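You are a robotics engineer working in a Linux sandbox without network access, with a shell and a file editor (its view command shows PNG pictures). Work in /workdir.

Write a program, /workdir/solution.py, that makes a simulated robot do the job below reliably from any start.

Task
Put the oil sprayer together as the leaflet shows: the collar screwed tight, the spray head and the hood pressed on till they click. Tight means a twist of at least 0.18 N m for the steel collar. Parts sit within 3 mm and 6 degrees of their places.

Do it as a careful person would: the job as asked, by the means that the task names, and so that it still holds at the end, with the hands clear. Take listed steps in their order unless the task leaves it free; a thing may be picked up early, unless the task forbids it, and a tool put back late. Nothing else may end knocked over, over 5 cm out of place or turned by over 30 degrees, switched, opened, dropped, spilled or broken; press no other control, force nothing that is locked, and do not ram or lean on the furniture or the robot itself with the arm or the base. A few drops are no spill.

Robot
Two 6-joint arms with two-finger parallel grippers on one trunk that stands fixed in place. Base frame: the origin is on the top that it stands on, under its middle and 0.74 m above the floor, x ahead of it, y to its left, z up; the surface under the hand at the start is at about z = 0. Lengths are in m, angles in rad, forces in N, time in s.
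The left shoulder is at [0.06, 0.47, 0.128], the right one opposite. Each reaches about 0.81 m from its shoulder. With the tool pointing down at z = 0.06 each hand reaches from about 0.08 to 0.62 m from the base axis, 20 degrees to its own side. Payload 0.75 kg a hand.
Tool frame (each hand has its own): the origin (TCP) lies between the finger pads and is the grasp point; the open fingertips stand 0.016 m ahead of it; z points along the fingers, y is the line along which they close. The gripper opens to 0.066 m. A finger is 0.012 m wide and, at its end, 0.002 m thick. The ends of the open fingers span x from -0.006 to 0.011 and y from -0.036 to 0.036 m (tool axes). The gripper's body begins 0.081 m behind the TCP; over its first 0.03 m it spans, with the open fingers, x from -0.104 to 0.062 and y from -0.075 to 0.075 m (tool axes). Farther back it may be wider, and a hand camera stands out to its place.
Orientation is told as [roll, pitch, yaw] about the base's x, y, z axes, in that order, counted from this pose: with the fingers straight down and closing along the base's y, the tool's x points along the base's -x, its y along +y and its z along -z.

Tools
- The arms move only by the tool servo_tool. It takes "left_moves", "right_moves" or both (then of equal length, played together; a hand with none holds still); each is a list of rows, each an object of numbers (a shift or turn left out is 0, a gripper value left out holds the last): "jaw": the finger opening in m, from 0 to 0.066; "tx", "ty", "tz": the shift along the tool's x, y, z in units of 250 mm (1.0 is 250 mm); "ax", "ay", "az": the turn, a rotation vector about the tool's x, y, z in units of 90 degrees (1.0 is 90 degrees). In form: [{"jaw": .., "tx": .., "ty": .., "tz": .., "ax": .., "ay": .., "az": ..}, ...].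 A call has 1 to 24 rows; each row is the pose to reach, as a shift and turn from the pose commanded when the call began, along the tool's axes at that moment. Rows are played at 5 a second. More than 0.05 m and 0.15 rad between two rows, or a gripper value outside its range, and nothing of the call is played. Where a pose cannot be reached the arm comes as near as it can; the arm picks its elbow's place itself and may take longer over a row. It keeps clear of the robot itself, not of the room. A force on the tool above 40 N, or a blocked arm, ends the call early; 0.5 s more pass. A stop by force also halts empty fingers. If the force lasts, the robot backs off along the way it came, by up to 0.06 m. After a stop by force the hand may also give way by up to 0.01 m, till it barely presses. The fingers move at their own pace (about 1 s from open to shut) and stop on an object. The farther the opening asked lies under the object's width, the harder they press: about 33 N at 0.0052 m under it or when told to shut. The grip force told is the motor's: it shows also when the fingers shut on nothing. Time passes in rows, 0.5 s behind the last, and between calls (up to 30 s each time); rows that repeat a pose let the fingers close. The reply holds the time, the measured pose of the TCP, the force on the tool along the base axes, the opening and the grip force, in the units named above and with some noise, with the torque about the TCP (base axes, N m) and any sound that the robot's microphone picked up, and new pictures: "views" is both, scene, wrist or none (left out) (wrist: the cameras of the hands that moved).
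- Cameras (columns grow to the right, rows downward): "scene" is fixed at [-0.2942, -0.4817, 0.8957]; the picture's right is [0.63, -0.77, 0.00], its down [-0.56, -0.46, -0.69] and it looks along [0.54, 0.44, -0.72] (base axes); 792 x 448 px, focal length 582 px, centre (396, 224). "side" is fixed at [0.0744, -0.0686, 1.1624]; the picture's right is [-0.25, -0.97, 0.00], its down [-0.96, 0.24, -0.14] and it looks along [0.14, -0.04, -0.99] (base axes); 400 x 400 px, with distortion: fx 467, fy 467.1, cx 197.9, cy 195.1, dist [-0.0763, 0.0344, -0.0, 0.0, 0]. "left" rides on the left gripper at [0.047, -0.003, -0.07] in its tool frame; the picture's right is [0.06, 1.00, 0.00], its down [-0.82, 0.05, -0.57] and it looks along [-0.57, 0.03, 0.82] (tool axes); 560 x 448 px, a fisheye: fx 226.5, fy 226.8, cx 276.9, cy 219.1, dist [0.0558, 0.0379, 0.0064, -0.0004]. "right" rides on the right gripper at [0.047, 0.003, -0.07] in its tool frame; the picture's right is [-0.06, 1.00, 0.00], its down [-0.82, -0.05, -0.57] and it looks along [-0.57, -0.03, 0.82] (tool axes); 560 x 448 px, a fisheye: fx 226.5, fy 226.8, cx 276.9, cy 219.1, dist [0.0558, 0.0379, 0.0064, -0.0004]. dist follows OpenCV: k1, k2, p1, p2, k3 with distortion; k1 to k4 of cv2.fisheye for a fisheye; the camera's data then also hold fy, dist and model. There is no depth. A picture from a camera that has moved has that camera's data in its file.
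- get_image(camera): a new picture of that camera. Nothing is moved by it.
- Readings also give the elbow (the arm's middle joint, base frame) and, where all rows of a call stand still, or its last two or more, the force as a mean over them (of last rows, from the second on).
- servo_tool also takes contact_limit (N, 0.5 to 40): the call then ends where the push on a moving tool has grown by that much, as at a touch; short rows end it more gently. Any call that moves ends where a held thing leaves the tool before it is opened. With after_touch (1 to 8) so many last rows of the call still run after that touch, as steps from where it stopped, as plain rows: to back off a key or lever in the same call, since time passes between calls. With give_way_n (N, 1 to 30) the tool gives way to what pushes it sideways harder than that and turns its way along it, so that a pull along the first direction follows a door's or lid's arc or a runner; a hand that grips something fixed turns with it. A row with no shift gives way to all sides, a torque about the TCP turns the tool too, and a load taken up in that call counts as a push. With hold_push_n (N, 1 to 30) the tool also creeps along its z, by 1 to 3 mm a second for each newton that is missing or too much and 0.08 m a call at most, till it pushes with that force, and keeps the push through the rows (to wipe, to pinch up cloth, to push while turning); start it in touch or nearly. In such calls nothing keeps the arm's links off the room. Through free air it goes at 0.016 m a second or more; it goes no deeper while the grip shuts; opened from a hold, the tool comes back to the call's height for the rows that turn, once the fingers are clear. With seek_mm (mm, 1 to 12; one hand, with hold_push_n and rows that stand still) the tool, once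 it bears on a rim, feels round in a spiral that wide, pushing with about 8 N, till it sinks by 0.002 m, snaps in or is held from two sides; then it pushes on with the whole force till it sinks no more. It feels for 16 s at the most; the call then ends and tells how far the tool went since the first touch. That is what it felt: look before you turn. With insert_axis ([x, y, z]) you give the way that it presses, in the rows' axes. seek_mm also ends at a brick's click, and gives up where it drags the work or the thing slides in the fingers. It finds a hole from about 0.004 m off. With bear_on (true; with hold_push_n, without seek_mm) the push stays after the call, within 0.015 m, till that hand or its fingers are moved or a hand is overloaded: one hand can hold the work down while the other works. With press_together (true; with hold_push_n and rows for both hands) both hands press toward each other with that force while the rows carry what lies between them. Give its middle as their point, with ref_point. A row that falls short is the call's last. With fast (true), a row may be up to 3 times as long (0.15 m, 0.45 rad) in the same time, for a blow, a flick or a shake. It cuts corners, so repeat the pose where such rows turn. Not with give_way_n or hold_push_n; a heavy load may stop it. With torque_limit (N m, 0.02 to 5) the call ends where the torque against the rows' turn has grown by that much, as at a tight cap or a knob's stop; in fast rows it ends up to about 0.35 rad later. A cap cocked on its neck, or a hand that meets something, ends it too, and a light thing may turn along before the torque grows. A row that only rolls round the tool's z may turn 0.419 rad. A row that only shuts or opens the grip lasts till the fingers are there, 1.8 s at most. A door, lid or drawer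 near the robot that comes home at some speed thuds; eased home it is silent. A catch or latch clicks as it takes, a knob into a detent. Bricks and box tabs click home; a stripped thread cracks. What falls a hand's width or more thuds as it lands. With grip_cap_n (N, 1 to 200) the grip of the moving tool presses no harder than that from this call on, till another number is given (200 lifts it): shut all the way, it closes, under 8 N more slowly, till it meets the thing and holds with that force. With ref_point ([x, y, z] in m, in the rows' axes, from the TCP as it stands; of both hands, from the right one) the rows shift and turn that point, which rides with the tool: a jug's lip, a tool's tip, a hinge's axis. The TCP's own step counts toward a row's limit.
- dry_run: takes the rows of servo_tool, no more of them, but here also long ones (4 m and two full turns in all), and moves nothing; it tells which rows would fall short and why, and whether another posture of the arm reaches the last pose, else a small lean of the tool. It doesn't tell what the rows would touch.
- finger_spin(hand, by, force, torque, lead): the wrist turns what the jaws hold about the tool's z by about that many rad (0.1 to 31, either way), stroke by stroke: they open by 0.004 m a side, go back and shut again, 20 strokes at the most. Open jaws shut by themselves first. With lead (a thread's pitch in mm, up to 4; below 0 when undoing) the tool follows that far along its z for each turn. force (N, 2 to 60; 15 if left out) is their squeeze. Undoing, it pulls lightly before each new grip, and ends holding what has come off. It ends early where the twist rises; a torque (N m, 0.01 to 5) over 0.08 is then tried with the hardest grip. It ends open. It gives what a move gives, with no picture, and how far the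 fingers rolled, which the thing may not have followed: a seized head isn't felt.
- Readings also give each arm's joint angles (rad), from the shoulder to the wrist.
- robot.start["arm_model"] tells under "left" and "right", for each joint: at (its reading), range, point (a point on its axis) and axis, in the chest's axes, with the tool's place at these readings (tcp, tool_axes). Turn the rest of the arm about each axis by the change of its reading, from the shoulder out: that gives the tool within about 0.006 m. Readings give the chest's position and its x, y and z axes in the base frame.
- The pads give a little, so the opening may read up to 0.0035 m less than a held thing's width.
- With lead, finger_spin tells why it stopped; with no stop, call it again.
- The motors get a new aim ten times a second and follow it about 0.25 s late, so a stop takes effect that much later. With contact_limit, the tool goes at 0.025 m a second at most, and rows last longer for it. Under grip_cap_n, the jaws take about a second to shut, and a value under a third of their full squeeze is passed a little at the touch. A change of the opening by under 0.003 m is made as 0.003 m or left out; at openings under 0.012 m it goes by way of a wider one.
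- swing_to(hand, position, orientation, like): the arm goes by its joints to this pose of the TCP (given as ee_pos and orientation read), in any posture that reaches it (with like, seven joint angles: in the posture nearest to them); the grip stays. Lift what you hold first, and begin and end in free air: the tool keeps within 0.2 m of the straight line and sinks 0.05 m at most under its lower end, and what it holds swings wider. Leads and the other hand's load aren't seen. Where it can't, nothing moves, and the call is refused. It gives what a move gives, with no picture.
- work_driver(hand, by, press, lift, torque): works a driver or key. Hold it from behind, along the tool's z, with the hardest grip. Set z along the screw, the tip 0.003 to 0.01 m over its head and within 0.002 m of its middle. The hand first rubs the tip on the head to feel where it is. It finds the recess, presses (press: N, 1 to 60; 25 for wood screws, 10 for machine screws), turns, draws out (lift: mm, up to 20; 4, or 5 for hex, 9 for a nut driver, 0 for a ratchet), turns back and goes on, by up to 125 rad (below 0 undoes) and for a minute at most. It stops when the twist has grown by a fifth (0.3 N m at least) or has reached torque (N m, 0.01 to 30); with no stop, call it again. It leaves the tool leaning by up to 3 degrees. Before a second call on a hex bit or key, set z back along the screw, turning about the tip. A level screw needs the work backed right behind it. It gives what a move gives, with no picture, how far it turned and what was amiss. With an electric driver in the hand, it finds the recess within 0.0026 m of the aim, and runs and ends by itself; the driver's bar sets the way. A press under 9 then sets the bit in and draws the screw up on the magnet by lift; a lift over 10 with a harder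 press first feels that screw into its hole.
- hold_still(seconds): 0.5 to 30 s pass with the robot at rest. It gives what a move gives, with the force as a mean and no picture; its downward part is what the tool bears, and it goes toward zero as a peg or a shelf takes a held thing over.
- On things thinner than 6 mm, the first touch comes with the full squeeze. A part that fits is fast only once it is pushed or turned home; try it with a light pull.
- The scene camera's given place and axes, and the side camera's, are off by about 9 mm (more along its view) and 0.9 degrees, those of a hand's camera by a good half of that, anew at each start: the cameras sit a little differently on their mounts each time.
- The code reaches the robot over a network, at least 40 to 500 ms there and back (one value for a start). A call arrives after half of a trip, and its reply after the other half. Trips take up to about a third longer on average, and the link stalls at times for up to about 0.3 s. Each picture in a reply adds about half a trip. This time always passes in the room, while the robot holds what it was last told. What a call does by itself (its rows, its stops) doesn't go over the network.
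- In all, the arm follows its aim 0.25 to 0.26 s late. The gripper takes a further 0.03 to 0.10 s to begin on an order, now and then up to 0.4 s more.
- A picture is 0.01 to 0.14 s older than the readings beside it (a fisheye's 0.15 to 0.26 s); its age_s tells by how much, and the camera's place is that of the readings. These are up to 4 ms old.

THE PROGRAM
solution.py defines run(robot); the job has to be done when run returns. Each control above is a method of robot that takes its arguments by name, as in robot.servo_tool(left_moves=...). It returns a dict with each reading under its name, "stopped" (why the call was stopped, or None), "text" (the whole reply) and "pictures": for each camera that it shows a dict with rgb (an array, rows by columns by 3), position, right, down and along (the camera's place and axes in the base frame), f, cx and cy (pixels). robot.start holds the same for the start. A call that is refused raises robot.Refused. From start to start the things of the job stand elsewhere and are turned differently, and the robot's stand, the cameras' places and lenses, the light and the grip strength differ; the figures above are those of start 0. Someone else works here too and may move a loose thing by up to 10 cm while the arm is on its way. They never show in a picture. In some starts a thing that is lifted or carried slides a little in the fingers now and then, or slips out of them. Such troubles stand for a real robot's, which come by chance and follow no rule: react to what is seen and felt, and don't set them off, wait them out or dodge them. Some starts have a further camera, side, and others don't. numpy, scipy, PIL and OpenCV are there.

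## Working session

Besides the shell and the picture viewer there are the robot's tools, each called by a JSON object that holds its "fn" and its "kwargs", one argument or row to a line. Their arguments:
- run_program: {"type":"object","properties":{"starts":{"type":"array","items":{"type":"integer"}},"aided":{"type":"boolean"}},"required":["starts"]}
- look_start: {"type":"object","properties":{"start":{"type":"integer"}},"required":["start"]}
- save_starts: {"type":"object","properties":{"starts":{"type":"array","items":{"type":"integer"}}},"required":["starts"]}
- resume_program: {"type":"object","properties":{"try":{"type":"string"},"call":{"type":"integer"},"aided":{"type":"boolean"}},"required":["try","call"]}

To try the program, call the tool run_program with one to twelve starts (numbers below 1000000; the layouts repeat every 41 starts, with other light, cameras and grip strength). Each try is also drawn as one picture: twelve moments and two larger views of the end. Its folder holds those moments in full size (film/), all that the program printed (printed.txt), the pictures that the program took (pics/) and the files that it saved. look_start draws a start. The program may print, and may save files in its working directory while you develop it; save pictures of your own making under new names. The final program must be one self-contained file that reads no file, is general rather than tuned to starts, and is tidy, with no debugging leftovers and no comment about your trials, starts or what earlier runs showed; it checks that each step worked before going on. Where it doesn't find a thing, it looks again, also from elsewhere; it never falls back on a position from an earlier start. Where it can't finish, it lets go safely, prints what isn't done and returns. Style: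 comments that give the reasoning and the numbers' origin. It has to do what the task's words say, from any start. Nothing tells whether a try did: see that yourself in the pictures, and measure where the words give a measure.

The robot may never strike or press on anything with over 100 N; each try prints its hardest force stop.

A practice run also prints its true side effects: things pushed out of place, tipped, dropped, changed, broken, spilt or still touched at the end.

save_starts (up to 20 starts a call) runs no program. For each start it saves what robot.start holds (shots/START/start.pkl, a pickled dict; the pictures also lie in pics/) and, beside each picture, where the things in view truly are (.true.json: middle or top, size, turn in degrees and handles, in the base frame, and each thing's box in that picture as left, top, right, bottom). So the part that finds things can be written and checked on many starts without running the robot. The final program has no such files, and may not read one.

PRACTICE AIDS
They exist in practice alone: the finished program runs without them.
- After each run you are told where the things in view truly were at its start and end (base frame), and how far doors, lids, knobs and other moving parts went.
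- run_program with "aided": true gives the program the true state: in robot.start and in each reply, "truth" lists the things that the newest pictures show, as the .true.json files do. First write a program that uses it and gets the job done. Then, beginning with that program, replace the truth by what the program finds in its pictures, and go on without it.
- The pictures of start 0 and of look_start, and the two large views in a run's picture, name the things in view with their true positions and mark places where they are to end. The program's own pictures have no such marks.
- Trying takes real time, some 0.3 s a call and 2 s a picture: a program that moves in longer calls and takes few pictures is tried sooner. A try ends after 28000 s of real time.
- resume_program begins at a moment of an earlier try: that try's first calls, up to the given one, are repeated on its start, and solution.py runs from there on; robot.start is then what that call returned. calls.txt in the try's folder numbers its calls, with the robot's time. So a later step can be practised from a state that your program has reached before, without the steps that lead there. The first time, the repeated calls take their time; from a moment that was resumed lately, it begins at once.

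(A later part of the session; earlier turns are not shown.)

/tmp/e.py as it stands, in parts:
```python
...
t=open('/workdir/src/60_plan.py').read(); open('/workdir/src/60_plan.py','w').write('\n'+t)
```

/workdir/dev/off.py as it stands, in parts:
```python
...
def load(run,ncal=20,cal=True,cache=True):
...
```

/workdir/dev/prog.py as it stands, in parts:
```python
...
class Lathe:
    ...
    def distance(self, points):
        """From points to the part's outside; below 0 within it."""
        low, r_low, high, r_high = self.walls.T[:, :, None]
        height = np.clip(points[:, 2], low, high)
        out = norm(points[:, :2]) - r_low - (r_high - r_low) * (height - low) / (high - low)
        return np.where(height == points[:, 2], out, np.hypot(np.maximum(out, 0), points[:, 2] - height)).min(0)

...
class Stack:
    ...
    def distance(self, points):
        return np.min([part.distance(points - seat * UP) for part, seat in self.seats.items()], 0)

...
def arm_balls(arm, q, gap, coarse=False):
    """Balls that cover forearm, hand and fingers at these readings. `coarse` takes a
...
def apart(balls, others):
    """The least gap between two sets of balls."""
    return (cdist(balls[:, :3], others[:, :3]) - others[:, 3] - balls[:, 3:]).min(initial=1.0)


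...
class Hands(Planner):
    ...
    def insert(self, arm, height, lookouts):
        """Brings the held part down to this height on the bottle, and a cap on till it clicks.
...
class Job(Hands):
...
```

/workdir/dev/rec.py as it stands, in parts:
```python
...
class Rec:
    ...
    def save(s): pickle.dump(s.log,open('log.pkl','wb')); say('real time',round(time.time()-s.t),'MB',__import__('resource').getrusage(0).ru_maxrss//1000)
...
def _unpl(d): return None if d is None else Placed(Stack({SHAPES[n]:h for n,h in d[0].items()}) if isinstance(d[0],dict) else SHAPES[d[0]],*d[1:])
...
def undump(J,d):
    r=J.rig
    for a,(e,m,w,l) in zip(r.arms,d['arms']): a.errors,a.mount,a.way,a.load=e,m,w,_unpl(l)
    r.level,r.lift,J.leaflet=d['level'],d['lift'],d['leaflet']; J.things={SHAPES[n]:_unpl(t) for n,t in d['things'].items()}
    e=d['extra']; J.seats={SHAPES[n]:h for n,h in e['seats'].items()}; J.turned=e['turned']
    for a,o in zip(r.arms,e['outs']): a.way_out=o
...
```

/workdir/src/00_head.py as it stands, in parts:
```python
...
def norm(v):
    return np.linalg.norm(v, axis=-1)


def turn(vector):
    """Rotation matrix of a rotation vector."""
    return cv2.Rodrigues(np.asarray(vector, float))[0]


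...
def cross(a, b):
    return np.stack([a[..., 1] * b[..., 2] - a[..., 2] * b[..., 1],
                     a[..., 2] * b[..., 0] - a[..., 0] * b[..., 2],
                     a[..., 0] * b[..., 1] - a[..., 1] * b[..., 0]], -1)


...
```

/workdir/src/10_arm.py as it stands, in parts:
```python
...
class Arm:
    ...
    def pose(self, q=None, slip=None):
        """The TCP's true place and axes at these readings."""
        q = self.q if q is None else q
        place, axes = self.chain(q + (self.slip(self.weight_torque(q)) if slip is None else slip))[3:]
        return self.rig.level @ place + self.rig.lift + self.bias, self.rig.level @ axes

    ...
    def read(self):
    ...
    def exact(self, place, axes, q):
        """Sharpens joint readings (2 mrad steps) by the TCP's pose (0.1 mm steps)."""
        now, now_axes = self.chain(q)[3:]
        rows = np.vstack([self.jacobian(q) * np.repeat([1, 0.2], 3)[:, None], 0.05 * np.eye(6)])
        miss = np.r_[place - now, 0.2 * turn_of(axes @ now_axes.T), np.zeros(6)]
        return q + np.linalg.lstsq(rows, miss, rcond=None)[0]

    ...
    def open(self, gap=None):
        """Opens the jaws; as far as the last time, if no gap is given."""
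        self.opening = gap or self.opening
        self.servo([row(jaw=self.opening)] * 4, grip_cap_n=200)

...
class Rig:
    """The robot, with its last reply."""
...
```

```bash
cd /workdir; python3 - <<'E'
from PIL import Image
d='runs/038_start180/pics/'
n=['115_left','117_left','131_right','144_left']
W=Image.new('RGB',(1120,896))
for i,a in enumerate(n):
    W.paste(Image.open(d+a+'.png'),((i%2)*560,(i//2)*448))
W.save('v.png')
E
cat runs/038_start180/pics/131_right.json; cat runs/038_start181/printed.txt runs/038_start182/printed.txt; cat src/50_bench.py
```

```text
{"position": [0.3382, -0.1311, 0.1312], "right": [-0.7769, -0.6266, 0.0618], "down": [0.3587, -0.3598, 0.8613], "along": [-0.5175, 0.6914, 0.5043], "f": 226.5, "cx": 276.9, "cy": 219.1, "fy": 226.8, "dist": [0.0558, 0.0379, 0.0064, -0.0004], "model": "fisheye", "age_s": 0.19}Trouble: the collar is not seen on the bottle.
Trouble: the bottle is not seen at its place.
The oil sprayer is put together.
Trouble: the right arm was stopped in row 4 (right hand): the held thing left the tool.
Trouble: the right arm was stopped in row 10 (right hand): the held thing left the tool.
The oil sprayer is put together.

# ---------------------------------------------------------------- what stands where

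# Poses from which a hand looks over the table: x, y to its own side, z, yaw toward the
# other side, lean, and a tip sideways. They move every joint, as the calibration needs.
SURVEY = [(0.22, 0.30, 0.24, 0.0, 0.0, 0.0), (0.24, 0.18, 0.20, -0.6, 0.5, 0.3), (0.26, 0.20, 0.20, 0.0, 0.5, 0.4),
          (0.27, 0.03, 0.21, 0.1, -0.1, -0.1), (0.27, 0.10, 0.20, 0.7, 0.4, 0.0), (0.24, 0.30, 0.21, 0.9, -0.5, 0.0),
          (0.26, 0.10, 0.20, 1.6, 0.5, 0.0), (0.20, 0.04, 0.24, 2.1, 0.0, 0.0), (0.28, -0.02, 0.20, 2.7, 0.5, 0.0),
          (0.29, 0.23, 0.20, 3.2, 0.5, -0.3)]
EASY = np.array([0, 0, 0, 0, 1.5, 0])      # picks the posture with the wrist bent down
# The ways in which each part is looked for, with a weight that favours the usual one.
# An upside-down head or hood has the outline of a standing one.
WAYS = {BOTTLE: {STANDING: 1.0, LYING: 1.0}, FILTER: {STANDING: 1.0, LYING: 0.8}, PUMP: {LYING: 1.0, STANDING: 1.0},
        COLLAR: {STANDING: 1.0, INVERTED: 0.7, LYING: 0.7}, HEAD: {STANDING: 1.0, LYING: 1.0},
        HOOD: {STANDING: 1.0, LYING: 0.8}}
# The least merit at which a search counts as having found a part: about half of what the
# part itself gives. The plainest parts come first, so that they are not taken for the others.
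FOUND = {HOOD: 0.15, HEAD: 0.2, FILTER: 0.16, BOTTLE: 0.015, PUMP: 0.07, COLLAR: 0.07}
FAINT = 0.3      # the share of that merit which the grain of bare wood seldom reaches
LEAFLET_SLOPE = 0.58      # it leans back by 30 degrees


def survey_angles(arm, shift):
    """The readings for the survey's poses, each moved by `shift`."""
    angles = [arm.solve(np.array([x, y * arm.side, z]) + shift, attitude(-arm.side * yaw, lean) @ rx(arm.side * tip), EASY)
              for x, y, z, yaw, lean, tip in SURVEY]
    return [q for q in angles if q is not None and q[2] > 0.35]      # not with the elbow stretched


def darkness(thing, inner, outer, views):
    """How much darker a thing's top is at one radius than at another, as a logarithm, in
    each view that looks into it."""
    angle = np.linspace(0, 2 * np.pi, 12, endpoint=False)
    ring = np.c_[np.cos(angle), np.sin(angle), 0 * angle] @ thing.axes.T
    centre, steps = thing.at(thing.shape.length), []
    for view in views:
        pixels = view.project(centre + np.array([inner, outer])[:, None, None] * ring)
        if unit(view.centre - centre) @ thing.axis > 0.35 and sample(view.free, pixels).min() > 0:
            steps.append(np.diff(np.log(np.median(sample(view.rgb, pixels).mean(-1), 1) + 10))[0])
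    return np.array(steps)


def open_on_top(cap, views):
    """The votes of the views for a cap's opening at the end that is taken for its top."""
    bore = cap.shape.rings[-1, 1]
    return np.sum(darkness(cap, 0.4 * bore, (bore + cap.shape.radius) / 2, views) - 0.2)


def filter_on_top(thing, views):
    """The votes of the views for the filter tube's bore at a thing's top. Against what lies
    round it, its darkness is 1.5, or 0.6 when the flange glares; that of the pump and of the
    empty bottle's mouth stays under 0.2."""
    return np.sum(darkness(thing, 0.004, 0.022, views) - 0.4)


class Bench:
    """The things on the table, as last seen."""

    def __init__(self, rig):
        self.rig, self.things, self.leaflet = rig, {}, None
        self.heading = (None, None)      # the arm that travelled last, and to which readings
        self.mishaps = []                # the headings at which there was trouble
        self.missed = []                 # the places at which a close look has missed a thing

    def find_furniture(self, views, points):
        """Finds board and leaflet, and levels the frame by the board."""
        board = Chart(views).peaks([Placed(BOARD, np.zeros(3), rz(yaw)) for yaw in np.arange(-0.3, 0.31, 0.02)])[0]
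        board = fit(board, views, freedom(np.diag([0.004, 0.004, 0.003]), np.diag([0.01, 0.01, 0.015])), board.origin)
        if board.quality < 0.3:
            raise Trouble("the board was not found")
        self.rig.level = turn(cross(board.axis, UP))
        self.rig.lift = board.origin * [1, 1, 0] - self.rig.level @ board.origin
        self.things[BOARD] = board.carried(self.rig.lift, self.rig.level)
        for view in views:
            view.locate()
        # The leaflet's print gives hundreds of matched points on one sloping plane.
        x, y, z = (points @ self.rig.level.T + self.rig.lift).T
        above = (z > 0.03) & (z < 0.26) & (x > 0.3) & (np.abs(y) < 0.4)
        planes = [(np.sum(np.abs(feet - foot) < 0.005), foot, slant) for slant in np.linspace(-0.2, 0.2, 11)
                  for feet in [(x - LEAFLET_SLOPE * z - slant * y)[above]] for foot in np.arange(0.25, 0.7, 0.003)]
        self.leaflet = max(planes)[1:]

    def find_block(self, chart):
        block = chart.peaks([Placed(BLOCK, BOARD_TOP * UP, rz(yaw)) for yaw in np.arange(0, 2 * np.pi, 0.1)])[0]
        return fit(block, nearest_views(chart.views, block.middle),
                   freedom(np.diag([0.004, 0.004, 0.001]), [0.06 * UP]), block.origin)

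    def floor(self, spots):
        """The height of the table or the board under these spots."""
        spots = np.asarray(spots)[..., :2]
        board = self.things[BOARD]
        return BOARD_TOP * (np.abs((spots - board.origin[:2]) @ board.axes[:2, :2]) < BOARD.half).all(-1)

    def room(self, balls, without=(), ground=True):
        """The gap between each ball (x, y, z, radius) and the nearest thing."""
        points = balls[:, :3]
        x, y, z = points.T
        foot, slant = self.leaflet
        # The mast stands at the origin and leans back from 0.2 m up.
        gaps = [(foot + slant * y + LEAFLET_SLOPE * z - x) / np.hypot(1, LEAFLET_SLOPE),
                np.hypot(x + 0.3 * np.maximum(z - 0.2, 0), y) - 0.055]
        # The robot lets no hand come within 8 cm of a shoulder or its pedestal.
        gaps += [norm(np.c_[x, y, np.maximum(z, arm.shoulder[2])] - arm.shoulder) - 0.085 for arm in self.rig.arms]
        gaps += [thing.distance(points) for shape, thing in self.things.items() if shape not in (BOARD, *without)]
        if ground:
            gaps += [z, self.things[BOARD].distance(points)]
        return np.min(gaps, 0) - balls[:, 3]

    def screens(self, part):
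        """The other things that may hide a part."""
        return [thing for shape, thing in self.things.items() if shape not in (BOARD, BOTTLE, part)]

    def refit(self, thing, views, doubt=0.003):
        """Fits a part that rests on something."""
        turns = [30 * doubt * UP, 0.03 * thing.axes[:, 1]] if way_of(thing) == LYING else []
        thing = fit(thing, nearest_views(views, thing.middle), freedom(np.diag([doubt, doubt, 0.001]), turns),
                    thing.middle, self.screens(thing.shape.part), green=thing.shape is HEAD)
        # A cap looks alike from both ends but for its opening.
        if thing.shape in CAPS and open_on_top(thing, views) > open_on_top(thing.flipped(), views):
            return thing.flipped()
        return thing

    def search(self, shapes, chart, least):
        """Notes the best match for a part in any of these shapes, and in any way in which it
        can rest, if it has this merit at least."""
        part, found = shapes[0].part, [(0.0, None)]
        cells = np.c_[on_grid(0.03), np.full(GRID.size // 2, 0.008)]      # no part is thinner about its middle
        foot, slant = self.leaflet
        reachable = np.all([norm(GRID - arm.shoulder[:2]) > 0.15 for arm in self.rig.arms]
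                           + [GRID[..., 0] > 0, GRID[..., 0] < foot + slant * GRID[..., 1] - 0.005], 0)
        for way, prior in WAYS[part].items():
            # The board's edges pass for a lying glass, so that is the last resort.
            if part is BOTTLE and max(merit for merit, _ in found) > FOUND[BOTTLE]:
                break
            # The block has holes for the two long parts to stand in.
            without = (part, BLOCK) if way == STANDING and part in INNER else (part,)
            allowed = reachable & (self.room(cells, without, ground=False) > 0).reshape(reachable.shape)
            yaws = np.arange(0, 2 * np.pi, min(0.015 / part.length, 0.4)) if way == LYING else [0.0]
            for shape, level in product(shapes, (0.0, BOARD_TOP)):
                for guess in chart.peaks([resting(shape, way, level * UP, yaw) for yaw in yaws],
                                         allowed & (self.floor(GRID) == level), 4 if way == LYING else 2):
                    thing = self.refit(guess, chart.views)
                    # The pump, standing in the block, has a flange like the filter tube's, and as high.
                    if not (part is FILTER and way == STANDING and filter_on_top(thing, chart.views) < 0):
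                        found.append((prior * thing.quality * guess.quality, thing))
        merit, thing = max(found, key=lambda pair: pair[0])
        say('search',part.name,'merit %.3f'%merit,thing and (way_of(thing),thing.middle,round(float(thing.quality),2),getattr(thing.shape,'seats',{}).values())) #dev
        if merit > least:
            self.things[part] = thing
```

View /workdir/v.png

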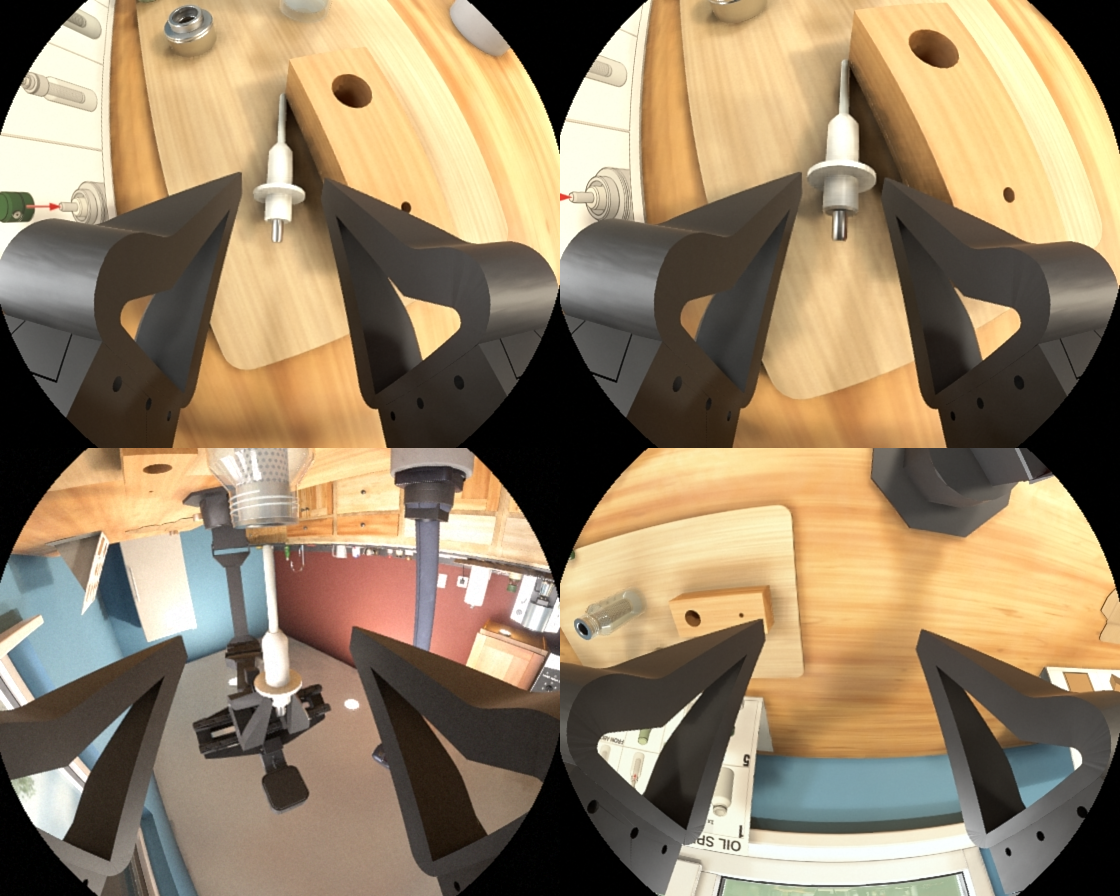

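```bash
cd /workdir; cp solution.py dev/final_038.py; cat > solution.py <<'E'
def run(robot):
    print(robot.start["text"][:1500])
    for k in range(3):
        for cam in ("scene", "side", "right"):
            r = robot.get_image(camera=cam)
        print(r["time_s"], [(t.get("name"), t.get("middle")) for t in r.get("truth", [])] if isinstance(r.get("truth"), list) else r.get("truth"))
        robot.hold_still(seconds=1.0)
E
```

```text
(no output)
```

{"fn": "resume_program", "kwargs": {
  "try": "038_start180",
  "call": 105,
  "aided": true
}}

```text
start 180: the program crashed; ended at 260 s after 3 calls; force stops 0; side effects: os pump on the floor; picture: runs/039_start180/film.png
truly, at the start (base frame, m): glass sprayer bottle middle [0.264, -0.022, 0.068], turned -51.0 degrees; steel filter tube middle [0.386, 0.112, 0.059], turned 100.0 degrees; white spray pump middle [0.34, 0.14, 0.023], turned 162.0 degrees; steel collar middle [0.38, -0.005, 0.027], turned -27.0 degrees; green spray head middle [0.165, -0.145, 0.022], turned 139.0 degrees; pale green hood middle [0.416, -0.115, 0.032], turned 16.0 degrees; drying block middle [0.285, 0.158, 0.032], turned -87.0 degrees; small maple board middle [0.293, -0.006, 0.006], turned -87.0 degrees; oil sprayer leaflet middle [0.57, -0.023, 0.133], turned -92.0 degrees
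truly, at the end (base frame, m): glass sprayer bottle middle [0.264, -0.022, 0.068], turned -51.0 degrees; steel filter tube middle [0.264, -0.022, 0.079], turned 68.0 degrees; white spray pump middle [-0.025, -0.202, -0.728], turned 2.0 degrees; steel collar middle [0.38, -0.005, 0.027], turned -27.0 degrees; green spray head middle [0.165, -0.145, 0.022], turned 139.0 degrees; pale green hood middle [0.416, -0.115, 0.032], turned 16.0 degrees; small maple board middle [0.293, -0.006, 0.006], turned -87.0 degrees; drying block middle [0.285, 0.159, 0.032], turned -88.0 degrees; oil sprayer leaflet middle [0.57, -0.023, 0.133], turned -92.0 degrees
time_s: 259.1
left_ee_pos: [0.2545, -0.0253, 0.2479]
left_orientation: [0.073, -0.717, -1.386]
left_force: [1.6, -3.5, 2.8]
left_wrist_torque: [0.23, 0.05, -0.02]
left_finger_gap: 0.0
left_grasp_force: 26.4
left_joint angles: [1.171, 0.141, 0.0, 1.492, 0.096, 0.792, -0.23]
left_elbow: [0.0988, 0.3772, 0.417]
right_ee_pos: [0.1466, -0.1113, 0.2017]
right_orientation: [-0.356, -1.147, 1.614]
right_force: [-2.2, -0.6, -1.5]
right_wrist_torque: [0.11, -0.17, -0.18]
right_finger_gap: 0.066
right_grasp_force: 0.0
right_joint angles: [1.44, -0.445, 0.0, 2.524, 1.101, -0.222, -1.166]
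right_elbow: [0.0501, -0.545, 0.424]
right joints allow a turn about the tool's z of: [4.189, -1.92]
chest position: [-0.0001, -0.0002, 0.128]
chest axes: [[1.0, 0.0, 0.0], [0.0, 1.0, 0.0], [0.0, 0.0, 1.0]]
heard: thud, thud
stopped in row 15 (left hand): the held thing left the tool; the commanded pose is now the measured one
Traceback (most recent call last):
  File "solution.py", line 6, in run
    print(r["time_s"], [(t.get("name"), t.get("middle")) for t in r.get("truth", [])] if isinstance(r.get("truth"), list) else r.get("truth"))
          ~^^^^^^^^^^
KeyError: 'time_s'
```

```bash
cd /workdir; cat > solution.py <<'E'
def run(robot):
    print(robot.start["text"][:1500])
    print(robot.start.keys())
    r = robot.get_image(camera="scene")
    print(r.get("truth"))
    r = robot.get_image(camera="side")
E
```

```text
(no output)
```

{"fn": "resume_program", "kwargs": {
  "try": "038_start180",
  "call": 104,
  "aided": true
}}

```text
start 180: the program ran to its end; ended at 255 s after 2 calls; force stops 0; side effects: os pump is still touched; picture: runs/040_start180/film.png
truly, at the start (base frame, m): glass sprayer bottle middle [0.264, -0.022, 0.068], turned -51.0 degrees; steel filter tube middle [0.386, 0.112, 0.059], turned 100.0 degrees; white spray pump middle [0.34, 0.14, 0.023], turned 162.0 degrees; steel collar middle [0.38, -0.005, 0.027], turned -27.0 degrees; green spray head middle [0.165, -0.145, 0.022], turned 139.0 degrees; pale green hood middle [0.416, -0.115, 0.032], turned 16.0 degrees; drying block middle [0.285, 0.158, 0.032], turned -87.0 degrees; small maple board middle [0.293, -0.006, 0.006], turned -87.0 degrees; oil sprayer leaflet middle [0.57, -0.023, 0.133], turned -92.0 degrees
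truly, at the end (base frame, m): glass sprayer bottle middle [0.264, -0.022, 0.068], turned -51.0 degrees; steel filter tube middle [0.264, -0.022, 0.079], turned 68.0 degrees; white spray pump middle [0.262, -0.019, 0.195], turned 24.0 degrees; steel collar middle [0.38, -0.005, 0.027], turned -27.0 degrees; green spray head middle [0.165, -0.145, 0.022], turned 139.0 degrees; pale green hood middle [0.416, -0.115, 0.032], turned 16.0 degrees; small maple board middle [0.293, -0.006, 0.006], turned -87.0 degrees; drying block middle [0.285, 0.159, 0.032], turned -88.0 degrees; oil sprayer leaflet middle [0.57, -0.023, 0.133], turned -92.0 degrees
]
left_finger_gap: 0.0144
left_grasp_force: 32.9
left_joint angles: [1.169, 0.141, 0.0, 1.492, 0.094, 0.794, -0.23]
left_elbow: [0.0999, 0.3772, 0.417]
right_ee_pos: [0.2942, -0.0724, 0.1725]
right_orientation: [0.019, -1.487, 2.236]
right_force: [-8.9, -5.3, -1.3]
right_mean force: [-8.99, -5.66, -1.89]
right_wrist_torque: [-0.25, -0.21, -0.15]
right_finger_gap: 0.066
right_grasp_force: 0.0
right_joint angles: [0.595, 0.483, 0.0, 1.717, 1.45, 1.593, -2.204]
right_elbow: [0.2191, -0.3621, 0.3658]
right joints allow a turn about the tool's z of: [5.236, -0.698]
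chest position: [-0.0001, -0.0002, 0.128]
chest axes: [[1.0, 0.0, 0.0], [0.0, 1.0, 0.0], [0.0, 0.0, 1.0]]
dict_keys(['stopped', 'text', 'time_s', 'left_ee_pos', 'left_orientation', 'left_force', 'left_mean force', 'left_wrist_torque', 'left_finger_gap', 'left_grasp_force', 'left_joint angles', 'left_elbow', 'right_ee_pos', 'right_orientation', 'right_force', 'right_mean force', 'right_wrist_torque', 'right_finger_gap', 'right_grasp_force', 'right_joint angles', 'right_elbow', "right joints allow a turn about the tool's z of", 'chest position', 'chest axes', 'truth', 'pictures', 'arm_model'])
[{'name': 'glass sprayer bottle', 'centre': [0.264, -0.022, 0.068], 'size': [0.052, 0.052, 0.112], 'yaw': -51.0, 'tilt': 0, 'foot_top_z': [0.012, 0.124]}, {'name': 'steel filter tube', 'centre': [0.264, -0.022, 0.079], 'size': [0.033, 0.033, 0.094], 'yaw': 68.0, 'tilt': 0, 'foot_top_z': [0.032, 0.126]}, {'name': 'white spray pump', 'centre': [0.262, -0.019, 0.195], 'size': [0.032, 0.032, 0.117], 'yaw': 24.0, 'tilt': 0, 'foot_top_z': [0.136, 0.254]}, {'name': 'steel collar', 'centre': [0.38, -0.005, 0.027], 'size': [0.044, 0.044, 0.029], 'yaw': -27.0, 'tilt': 0, 'foot_top_z': [0.012, 0.041]}, {'name': 'green spray head', 'centre': [0.165, -0.145, 0.022], 'size': [0.021, 0.021, 0.019], 'yaw': 139.0, 'tilt': 0, 'foot_top_z': [0.012, 0.031]}, {'name': 'pale green hood', 'centre': [0.416, -0.115, 0.032], 'size': [0.038, 0.038, 0.04], 'yaw': 16.0, 'tilt': 0, 'foot_top_z': [0.012, 0.053]}, {'name': 'small maple board', 'centre': [0.293, -0.006, 0.006], 'size': [0.56, 0.28, 0.012], 'yaw': -87.0, 'tilt': 0, 'foot_top_z': [0.0, 0.012]}, {'name': 'drying block', 'centre': [0.285, 0.159, 0.032], 'size': [0.15, 0.06, 0.04], 'yaw': -88.0, 'tilt': 0, 'foot_top_z': [0.012, 0.052]}, {'name': 'oil sprayer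 leaflet', 'centre': [0.57, -0.023, 0.133], 'size': [0.42, 0.193, 0.265], 'yaw': -92.0, 'tilt': 0, 'foot_top_z': [0.0, 0.265]}]
```

```bash
cd /workdir; cp dev/final_038.py solution.py; ls shots | head -3; cat > dev/k1.py <<'E'
import sys,pickle,glob
sys.path.insert(0,'/workdir')
import numpy as np
import solution as S
st=pickle.load(open(sorted(glob.glob('/workdir/shots/*/start.pkl'))[0],'rb'))
class R: start=st
rig=S.Rig(R)
L,Rr=rig.arms
a=np.array([0.595, 0.483, 1.717, 1.45, 1.593, -2.204]); b=np.array([1.44, -0.445, 2.524, 1.101, -0.222, -1.166])
ql=np.array([1.169, 0.141, 1.492, 0.094, 0.794, -0.23])*L.sign
print(L.pose(ql))
for s in np.linspace(0,1,15):
    q=a+s*(b-a)
    balls=S.arm_balls(Rr,q,0.066)
    p=Rr.pose(q)[0]
    ax=np.array([0.259,-0.022])
    sel=(balls[:,2]>0.13)&(balls[:,2]<0.25)
    d=np.hypot(*(balls[sel,:2]-ax).T)-balls[sel,3]
    print('%.2f'%s,p.round(3),'%.1f'%(d.min()*1000),balls[sel][d.argmin()].round(3), '%.1f'%(1000*S.apart(S.arm_balls(Rr,q,0.066,True),S.arm_balls(L,ql,0.014,True))))
E
python3 dev/k1.py
```

```text
0
1
10
(array([ 0.25551006, -0.02426648,  0.24793046]), array([[-0.13813543,  0.97107879,  0.19474236],
       [ 0.74165636,  0.23173735, -0.62947887],
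       [-0.65640266,  0.05747857, -0.7522179 ]]))
0.00 [ 0.294 -0.072  0.173] 53.5 [ 0.31  -0.039  0.172  0.   ] 70.7
0.07 [ 0.274 -0.058  0.168] 31.9 [ 0.291 -0.026  0.164  0.   ] 64.8
0.14 [ 0.255 -0.048  0.163] 14.9 [ 0.273 -0.018  0.152  0.   ] 55.7
0.21 [ 0.237 -0.041  0.159] 3.5 [ 0.262 -0.021  0.143  0.   ] 40.0
0.29 [ 0.22  -0.037  0.155] 2.1 [ 0.258 -0.024  0.14   0.   ] 26.4
0.36 [ 0.206 -0.036  0.152] 4.1 [ 0.256 -0.025  0.167  0.   ] 15.5
0.43 [ 0.193 -0.038  0.151] 15.7 [ 0.256 -0.037  0.182  0.   ] 14.3
0.50 [ 0.182 -0.042  0.151] 27.5 [ 0.244 -0.045  0.184  0.   ] 21.7
0.57 [ 0.173 -0.048  0.153] 41.8 [ 0.233 -0.055  0.189  0.   ] 34.6
0.64 [ 0.166 -0.055  0.157] 56.3 [ 0.215 -0.057  0.179  0.   ] 49.5
0.71 [ 0.16  -0.064  0.162] 69.2 [ 0.201 -0.06   0.17   0.   ] 60.7
0.79 [ 0.155 -0.074  0.17 ] 79.3 [ 0.191 -0.063  0.165  0.   ] 68.9
0.86 [ 0.152 -0.086  0.179] 89.3 [ 0.188 -0.076  0.175  0.   ] 78.8
0.93 [ 0.149 -0.098  0.189] 100.6 [ 0.186 -0.091  0.188  0.   ] 88.9
1.00 [ 0.147 -0.112  0.201] 113.3 [ 0.184 -0.107  0.201  0.   ] 96.1
```

```bash
cd /workdir; cat src/30_shapes.py; cat dev/rec.py dev/main.py dev/sub.py
```

```text
# ---------------------------------------------------------------- the things' shapes

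BOARD_TOP = 0.012


class Lathe:
    """A turned part. Its own z runs up its axis from the middle of its foot."""

    def __init__(self, name, profile, rings=(), slope=0.0, glass=False, bends=()):
        """profile: its outside as (height, radius) in mm, from the foot up; rings: further
        circles that show, such as a bore's rim; slope: of its axis when it lies (rad);
        bends: those of a glass's profile that show, and then only on its silhouette."""
        self.part, self.name, self.slope, self.glass = self, name, slope, glass
        self.profile = np.array(profile) / 1000
        self.rings = np.array(list(bends if glass else profile) + list(rings)) / 1000
        self.bends = self.rings[:len(bends), 0]
        self.walls = np.array([np.r_[a, b] for a, b in zip(self.profile, self.profile[1:]) if b[0] > a[0]])
        self.length, self.radius = self.profile.max(0)

    def distance(self, points):
        """From points to the part's outside; below 0 within it."""
        low, r_low, high, r_high = self.walls.T[:, :, None]
        height = np.clip(points[:, 2], low, high)
        out = norm(points[:, :2]) - r_low - (r_high - r_low) * (height - low) / (high - low)
        return np.where(height == points[:, 2], out, np.hypot(np.maximum(out, 0), points[:, 2] - height)).min(0)

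    def meets(self, eye, points, reach=1.0):
        """Which rays from the eye through the points enter the part, within `reach` of their length."""
        low, r_low, high, r_high = self.walls.T[:, :, None]
        way = points - eye
        ends = (np.array([low + 0.0002, high - 0.0002]) - eye[2]) / (way[:, 2] + 1e-9)
        first, last = np.maximum(ends.min(0), 0), np.minimum(ends.max(0), reach)
        nearest = np.clip(-(way[:, :2] @ eye[:2]) / (dot(way[:, :2], way[:, :2]) + 1e-12), first, last)
        at = eye + nearest[..., None] * way
        radius = r_low + (r_high - r_low) * (at[..., 2] - low) / (high - low)
        return ((first < last) & (norm(at[..., :2]) < radius - 0.0003)).any(0)

    def outline(self, eye, step):
        """The edges seen from the eye: points, the edges' directions, and on which side of
        each the part lies (1 or -1; 0 for an edge within the silhouette)."""
        points, along = [], []
        bearing = np.arctan2(eye[1], eye[0])
        for height, radius in self.rings:
            angle = bearing + np.linspace(0, 2 * np.pi, 2 * int(np.pi * radius / step) + 4, endpoint=False)
            points.append(np.c_[radius * np.cos(angle), radius * np.sin(angle), np.full(len(angle), height)])
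            along.append(np.c_[-np.sin(angle), np.cos(angle), 0 * angle])
        for low, r_low, high, r_high in self.walls:
            cosine = (r_low + (eye[2] - low) * (r_high - r_low) / (high - low)) / (norm(eye[:2]) + 1e-9)
            for angle in bearing + np.arccos(cosine) * np.array([1, -1]) if abs(cosine) < 1 else ():
                a, b = (np.array([r * np.cos(angle), r * np.sin(angle), h]) for h, r in ((low, r_low), (high, r_high)))
                count = int(norm(cross(b - a, unit(a - eye))) / step)
                points.append(a + (np.arange(count)[:, None] + 0.5) / max(count, 1) * (b - a))
                along.append(np.tile(unit(b - a), (count, 1)))
        points, along = np.concatenate(points), np.concatenate(along)
        aside = 0.001 * unit(cross(along, points - eye))
        inside = 1.0 * self.meets(eye, points + aside, 9) - self.meets(eye, points - aside, 9)
        hidden = np.isin(points[:, 2], self.bends) & (inside == 0) if self.glass else self.meets(eye, points)
        return points[~hidden], along[~hidden], inside[~hidden]


class Stack:
    """The bottle with the parts that are on it, each with the height of its foot."""

    def __init__(self, seats):
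        self.part, self.name, self.seats = BOTTLE, BOTTLE.name, {BOTTLE: 0.0, **seats}
        self.length = max(seat + part.length for part, seat in self.seats.items())

    def distance(self, points):
        return np.min([part.distance(points - seat * UP) for part, seat in self.seats.items()], 0)

    def meets(self, eye, points, reach=1.0, but=None):
        return np.any([part.meets(eye - seat * UP, points - seat * UP, reach) & (part is not but) & (not part.glass)
                       for part, seat in self.seats.items()], 0)

    def outline(self, eye, step):
        edges = []
        for part, seat in self.seats.items():
            points, along, inside = part.outline(eye - seat * UP, step)
            seen = ~self.meets(eye, points + seat * UP, but=part)
            edges.append((points[seen] + seat * UP, along[seen], inside[seen]))
        return [np.concatenate(column) for column in zip(*edges)]


class Fingers:
    """A hand's two fingers, in its tool frame, as the other hand's camera sees them."""

    length = 0.0

    def __init__(self, gap):
        self.gap = gap

    def meets(self, eye, points, margin=0.0008):
        at = points + np.arange(0, 0.09, 0.0007)[:, None, None] * unit(eye - points)
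        z, x0, x1, y0, y1 = np.array([(z, x0, x1, *ys) for z, x0, x1, ys in FINGER[::-1]]).T
        x0, x1, y0, y1 = (np.interp(at[..., 2], z, edge) for edge in (x0, x1, y0, y1))
        out = np.abs(at[..., 1]) - self.gap / 2
        return (np.min([z[-1] - at[..., 2], at[..., 0] - x0, x1 - at[..., 0], out - y0, y1 - out], 0) > -margin).any(0)

    def outline(self, eye, step):
        """The tips, and the four edges that run straight from each for 51 mm."""
        points, along = [], []
        for side in (1, -1):
            tip, _, root = (FINGER_CORNERS[:3] + [0, self.gap / 2, 0]) * [1, side, 1]
            for a, b in (*zip(tip, root), tip[[1, 3]]):
                points.append(np.linspace(a, b, int(norm(b - a) / step) + 2)[1:-1])
                along.append(np.tile(unit(b - a), (len(points[-1]), 1)))
        points, along = np.concatenate(points), np.concatenate(along)
        seen = ~self.meets(eye, points, -0.0004)
        return points[seen], along[seen], np.zeros(seen.sum())


class Slab:
    """The flat top of the board or the block, with its holes. Its own y is its long way."""

    def __init__(self, name, width, depth, height, corner=0.0, holes=(), pale=0):
        """corner: radius of its corners; pale: 1 if it is paler than what lies round it."""
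        self.name, self.half, self.length = name, np.array([width, depth]) / 2, height
        self.corner, self.holes, self.pale = corner, holes, pale

    def distance(self, points):
        out = np.c_[np.abs(points[:, :2]) - self.half, points[:, 2] - self.length]
        return norm(np.maximum(out, 0)) + np.minimum(out.max(1), 0)

    def meets(self, eye, points):
        corner = np.r_[self.half, self.length]
        ends = (np.array([-corner, corner])[:, None] - eye) / (points - eye + 1e-9)
        return np.maximum(ends.min(0).max(1), 0) < np.minimum(ends.max(0).min(1), 1)

    def outline(self, eye, step):
        points, along = [], []
        for k in range(4):
            out, long = self.half[::(-1) ** k]
            run = np.linspace(-1, 1, int(long / step)) * (long - self.corner)
            points.append(np.c_[0 * run + out, run, 0 * run + self.length] @ rz(k * np.pi / 2).T)
            along.append(np.tile(rz(k * np.pi / 2)[:, 1], (len(run), 1)))
        for y, radius in self.holes:
            angle = np.linspace(0, 2 * np.pi, int(6 * radius / step) + 4, endpoint=False)
            points.append(np.c_[radius * np.cos(angle), y + radius * np.sin(angle), 0 * angle + self.length])
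            along.append(np.c_[-np.sin(angle), np.cos(angle), 0 * angle])
        points = np.concatenate(points)
        return points, np.concatenate(along), np.full(len(points), self.pale)


# Measured in side views of each part held before a hand camera.
BOTTLE = Lathe("bottle", [(0, 26), (83, 26), (96, 17), (112, 17)],
               [(112, 16.5), (112, 14), (101, 17.5), (3, 23.3)], glass=True, bends=[(0, 26), (83, 26)])
NECK = Lathe("bottle's top", [(60, 26), (83, 26), (96, 17), (112, 17)], [(112, 16.5), (112, 14), (101, 17.5)], glass=True)
FILTER = Lathe("filter tube", [(0, 12.8), (92, 12.8), (92, 16.5), (94, 16.5)], [(93.5, 9.6)], slope=0.042)
PUMP = Lathe("pump", [(0, 2.8), (50, 2.8), (50, 3.5), (56, 8.4), (87, 8.4), (87, 16.3), (89.5, 16.3), (89.5, 8),
                      (105, 8), (105, 3.7), (117, 3.7)], slope=0.157)
COLLAR = Lathe("collar", [(0, 22), (20.5, 21.5), (20.5, 14.5), (29, 14.2)], [(29, 10.2), (0, 18.5)])
HEAD = Lathe("spray head", [(0, 10), (18.5, 9.8), (19.5, 8.9)], [(0, 4)])
HOOD = Lathe("hood", [(0, 19), (38.5, 19), (40.5, 17.5)], [(0, 15.2)])
PARTS = [BOTTLE, FILTER, PUMP, COLLAR, HEAD, HOOD]
INNER, CAPS = (FILTER, PUMP), (HEAD, HOOD)
# Heights of a part's foot over the bottle's foot, from side views: where it meets an edge
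# that it has to pass, where it comes to rest by its weight, and where it is home.
EDGES = {FILTER: [0.112], PUMP: [0.114, 0.064], COLLAR: [0.144, 0.1165], HEAD: [0.144], HOOD: [0.155, 0.1275]}
ENTRY = {part: edges[0] for part, edges in EDGES.items()}
REST = {FILTER: 0.02, PUMP: 0.027, COLLAR: 0.1045, HEAD: 0.143, HOOD: 0.124}
HOME = {FILTER: 0.02, PUMP: 0.027, COLLAR: 0.0985, HEAD: 0.1355, HOOD: 0.1195}
BOARD = Slab("board", 0.28, 0.56, BOARD_TOP, corner=0.02, pale=1)
BLOCK = Slab("drying block", 0.06, 0.15, 0.04, holes=[(-0.04, 0.013), (0.04, 0.0035)])


class Placed:
    """A shape somewhere: its origin and its axes, in the base frame or in a tool's."""

    def __init__(self, shape, origin, axes, quality=0.0):
        self.shape, self.origin, self.axes, self.quality = shape, np.array(origin, float), axes, quality
        self.axis = axes[:, 2]

    def at(self, height):
        return self.origin + height * self.axis

    @property
    def middle(self):
        return self.at(self.shape.length / 2)

    def moved(self, shift):
        return Placed(self.shape, self.origin + shift, self.axes, self.quality)

    def swung(self, swing, pivot):
        return Placed(self.shape, pivot + turn(swing) @ (self.origin - pivot), turn(swing) @ self.axes, self.quality)

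    def flipped(self):
        return Placed(self.shape, self.at(self.shape.length), self.axes @ ry(np.pi), self.quality)

    def distance(self, points):
        return self.shape.distance(self.local(points))

    def local(self, points):
        return (points - self.origin) @ self.axes

    def carried(self, place, axes):
        """From a tool's frame to the base frame, the tool being at this pose."""
        return Placed(self.shape, place + axes @ self.origin, axes @ self.axes, self.quality)

    def gripped(self, place, axes):
        """From the base frame to that of a tool at this pose."""
        return self.carried(-axes.T @ place, axes.T)


STANDING, LYING, INVERTED = "standing", "lying", "upside down"


def way_of(thing):
    return LYING if abs(thing.axis[2]) < 0.5 else STANDING if thing.axis[2] > 0 else INVERTED


def yaw_of(thing):
    return np.arctan2(thing.axis[1], thing.axis[0]) if way_of(thing) == LYING else 0.0


def resting(shape, way, spot, yaw=0.0):
    """A shape at rest with its middle over a spot (x, y, height of what it rests on)."""
    tilt, lift = 0.0 if way == STANDING else np.pi, shape.length / 2
    if way == LYING:
        tilt = np.pi / 2 - shape.part.slope
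        height, radius = shape.part.profile.T
        lift = (radius * np.sin(tilt) + (shape.length / 2 - height) * np.cos(tilt)).max()
    axes = rz(yaw) @ ry(tilt)
    return Placed(shape, spot + lift * UP - shape.length / 2 * axes[:, 2], axes)


import pickle, traceback, sys, time, os, glob
np.set_printoptions(precision=4,suppress=True,linewidth=200)
class Rec:
    def __init__(s,robot):
        s.robot=robot; s.start=robot.start; s.Refused=robot.Refused; s.f=open('out.txt','w'); s.t=time.time(); s.old=[]
        if REPLAY:
            s.old=pickle.load(open(glob.glob('/workdir/runs/'+REPLAY[0]+'*/log.pkl')[0],'rb'))[:REPLAY[1]+1]; s.start=s.old[0][2]
        s.log=[('start',{},s.start)]
    def __getattr__(s,n):
        def f(**k):
            if len(s.log)<len(s.old):
                n0,k,r=s.old[len(s.log)]
                assert n0==n,('replay differs',len(s.log),n0,n)
            else:
                try: r=getattr(s.robot,n)(**k)
                except s.Refused as e: say('   REFUSED',n,e); raise
            s.log.append((n,k,r))
            extra=''
            more={x:r[x] for x in r if not x.startswith(('stopped','left_','right_','chest','left joints','right joints')) and x not in('stopped','text','time_s','pictures','taken','truth')}
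            if r.get('stopped') or extra or more: say('   #%d %s stopped=%s %s %s'%(len(s.log)-1,n,r.get('stopped'),extra,more))
            return r
        return f
    def skip(s,rig):
        s.log=list(s.old); rig.reply=[r for n,k,r in s.log if 'left_ee_pos' in r][-1]
        for a in rig.arms: a.read()
    def save(s): pickle.dump(s.log,open('log.pkl','wb')); say('real time',round(time.time()-s.t),'MB',__import__('resource').getrusage(0).ru_maxrss//1000)
REC=None
def say(*a): print('[%d]'%(len(REC.log)-1) if REC else '',*a,file=REC.f if REC else sys.stdout,flush=True)
def recorded(fn):
    def run(robot):
        global REC
        REC=Rec(robot)
        try: fn(REC)
        except Exception: say(traceback.format_exc()); print('EXC',traceback.format_exc()[-300:])
        finally: REC.save()
    return run

SHAPES={p.name:p for p in PARTS+[BOARD,BLOCK]}
def _pl(x): return None if x is None else ({p.name:h for p,h in x.shape.seats.items()} if isinstance(x.shape,Stack) else x.shape.name,x.origin,x.axes,x.quality)
def _unpl(d): return None if d is None else Placed(Stack({SHAPES[n]:h for n,h in d[0].items()}) if isinstance(d[0],dict) else SHAPES[d[0]],*d[1:])
STATES={}
def dump(J):
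    r=J.rig; STATES[len(REC.log)-1]=dict(arms=[(a.errors,a.mount,a.way,_pl(a.load)) for a in r.arms],level=r.level,lift=r.lift,leaflet=J.leaflet,things={s.name:_pl(t) for s,t in J.things.items()},extra=dict(seats={p.name:h for p,h in J.seats.items()},turned=J.turned,outs=[a.way_out for a in r.arms]))
    pickle.dump(STATES,open('states.pkl','wb'))
def undump(J,d):
    r=J.rig
    for a,(e,m,w,l) in zip(r.arms,d['arms']): a.errors,a.mount,a.way,a.load=e,m,w,_unpl(l)
    r.level,r.lift,J.leaflet=d['level'],d['lift'],d['leaflet']; J.things={SHAPES[n]:_unpl(t) for n,t in d['things'].items()}
    e=d['extra']; J.seats={SHAPES[n]:h for n,h in e['seats'].items()}; J.turned=e['turned']
    for a,o in zip(r.arms,e['outs']): a.way_out=o
def restore(J):
    S=pickle.load(open(glob.glob('/workdir/runs/'+REPLAY[0]+'*/states.pkl')[0],'rb')); STATES.update({k:v for k,v in S.items() if k<=REPLAY[1]})
    undump(J,S[max(k for k in S if k<=REPLAY[1])]); REC.skip(J.rig)

NOTES=[]
def note(tag,part,seen,was,views=None,others=()):
    say(tag,part.name,'q %.2f'%seen.quality,np.round((seen.origin-was.origin)*1000,1),'tilt %.1f'%np.degrees(norm(cross(seen.axis,was.axis))))
    NOTES.append((len(REC.log)-1,tag,part.name,_pl(seen),_pl(was),[(o.shape.gap,o.origin,o.axes) if isinstance(o.shape,Fingers) else _pl(o) for o in others],len(views or [])))
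    pickle.dump(NOTES,open('notes.pkl','wb'))
def st(arm,tag=''):
    p,R=arm.pose(); say(tag,arm.name,'p',np.round(p*1000,1),'gap',round(arm.gap*1000,1))
run=recorded(run)
def sub(p,*pairs):
    t=open('/workdir/'+p).read()
    for a,b in zip(pairs[::2],pairs[1::2]):
        assert t.count(a)==1,(p,a,t.count(a)); t=t.replace(a,b)
    open('/workdir/'+p,'w').write(t)
```

```bash
cd /workdir; cat dev/c1.py | head -40; cat > dev/k2.py <<'E'
import sys,pickle,glob,os
sys.path.insert(0,'/workdir')
import numpy as np
import importlib.util
src=''.join(open(f).read() for f in sorted(glob.glob('/workdir/src/*.py')))+open('/workdir/dev/rec.py').read()
REPLAY=None
exec(src)
for d in sorted(glob.glob('/workdir/runs/03[1-7]_start*')):
    if not os.path.exists(d+'/log.pkl'): continue
    log=pickle.load(open(d+'/log.pkl','rb')); notes=pickle.load(open(d+'/notes.pkl','rb')); S=pickle.load(open(d+'/states.pkl','rb'))
    class R: start=log[0][2]
    rig=Rig(R); J=Job(rig); out=[]
    for n,tag,name,seen,was,oth,nv in notes:
        if tag!='watch2': continue
        undump(J,S[max(k for k in S if k<=n)])
        # calls between the two looks
        k=n-1; calls=[]
        while 'views' not in log[k][1]: calls.append(k); k-=1
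        part=_unpl(was); best=1
        for c in calls[::-1]:
            nm=[x for x in ('left','right') if x+'_moves' in log[c][1]][0]; arm=rig.arms[nm=='right']
            rig.reply=log[c-1][2]; arm.read(); p0,R0=arm.as_read; q=arm.q
            for r in log[c][1][nm+'_moves']:
                p=p0+R0@(0.25*np.array([r['tx'],r['ty'],r['tz']])); Rr=R0@turn(np.pi/2*np.array([r['ax'],r['ay'],r['az']]))
                q1=q
                for _ in range(4): q1=arm.exact(p,Rr,q1)
                for s in (0.5,1):
                    b=arm_balls(arm,q+s*(q1-q),0.066); best=min(best,(part.distance(b[:,:3])-b[:,3]).min())
                q=q1
        if best<0.015: out.append('%d %s %.0fmm tilt %.0f'%(n,name,best*1000,np.degrees(norm(cross(seen[2][:,2],was[2][:,2])))))
    st_=[(i,l[2]['stopped'][:60]) for i,l in enumerate(log) if l[2].get('stopped') and 'left the tool' in l[2]['stopped']]
    st_=[(i,s,'moving '+[x for x in log[i][1] if 'moves' in x][0]) for i,s in st_]
    print(os.path.basename(d),out,st_)
E
python3 dev/k2.py
```

```text
from off import *
import types
def state(run,s,k):
    """rig, views, Job at the dump nearest before call k"""
    rig,views,_=load(glob.glob(f'/workdir/runs/{run}*_start{s}')[0],cal=False); J=Job(rig)
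    S=pickle.load(open(rig.dir+'/states.pkl','rb')); d=S[max([x for x in S if x<=k] or [min(S)])]
    R.undump(J,d)
    for v in views: v.locate()
    J.notes=pickle.load(open(rig.dir+'/notes.pkl','rb')) if os.path.exists(rig.dir+'/notes.pkl') else []
    return rig,views,J
R=types.ModuleType('R'); R.__dict__.update({k:v for k,v in prog.__dict__.items() if not k.startswith('__')}); exec(open('/workdir/dev/rec.py').read(),R.__dict__)
def unpl(o): return Placed(Fingers(o[0]),o[1],o[2]) if isinstance(o[0],float) else R._unpl(o)
031_start133 [] []
031_start134 ['99 pump 9mm tilt 1'] []
031_start135 [] []
031_start136 ['238 pump 10mm tilt 5'] []
031_start137 [] []
031_start139 [] []
031_start140 [] []
032_start141 ['118 pump 0mm tilt 2'] []
032_start142 ['119 pump 3mm tilt 1'] []
032_start143 [] []
032_start144 [] []
032_start145 [] []
032_start146 ['116 pump 12mm tilt 3'] []
032_start147 [] []
033_start148 [] []
033_start149 [] []
033_start150 [] []
033_start151 [] []
033_start152 [] []
033_start153 [] [(98, 'stopped in row 4 (right hand): the held thing left the tool;', 'moving right_moves')]
033_start154 [] []
034_start155 [] []
034_start156 [] []
034_start157 [] []
034_start158 [] []
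034_start159 [] []
034_start160 ['158 collar 12mm tilt 3'] []
034_start161 ['142 collar 6mm tilt 2'] []
035_start141 ['237 pump -2mm tilt 2'] []
035_start143 [] []
035_start145 [] []
035_start149 [] []
035_start152 ['157 filter tube 13mm tilt 2', '193 pump 12mm tilt 1'] []
035_start158 [] []
036_start162 ['160 collar 8mm tilt 2'] []
036_start163 [] []
036_start164 [] []
036_start165 [] []
036_start166 [] []
036_start167 ['100 pump 8mm tilt 1'] []
036_start168 [] []
037_start169 [] []
037_start170 [] []
037_start171 [] []
037_start172 [] []
037_start173 [] []
037_start174 [] []
037_start175 [] []
```

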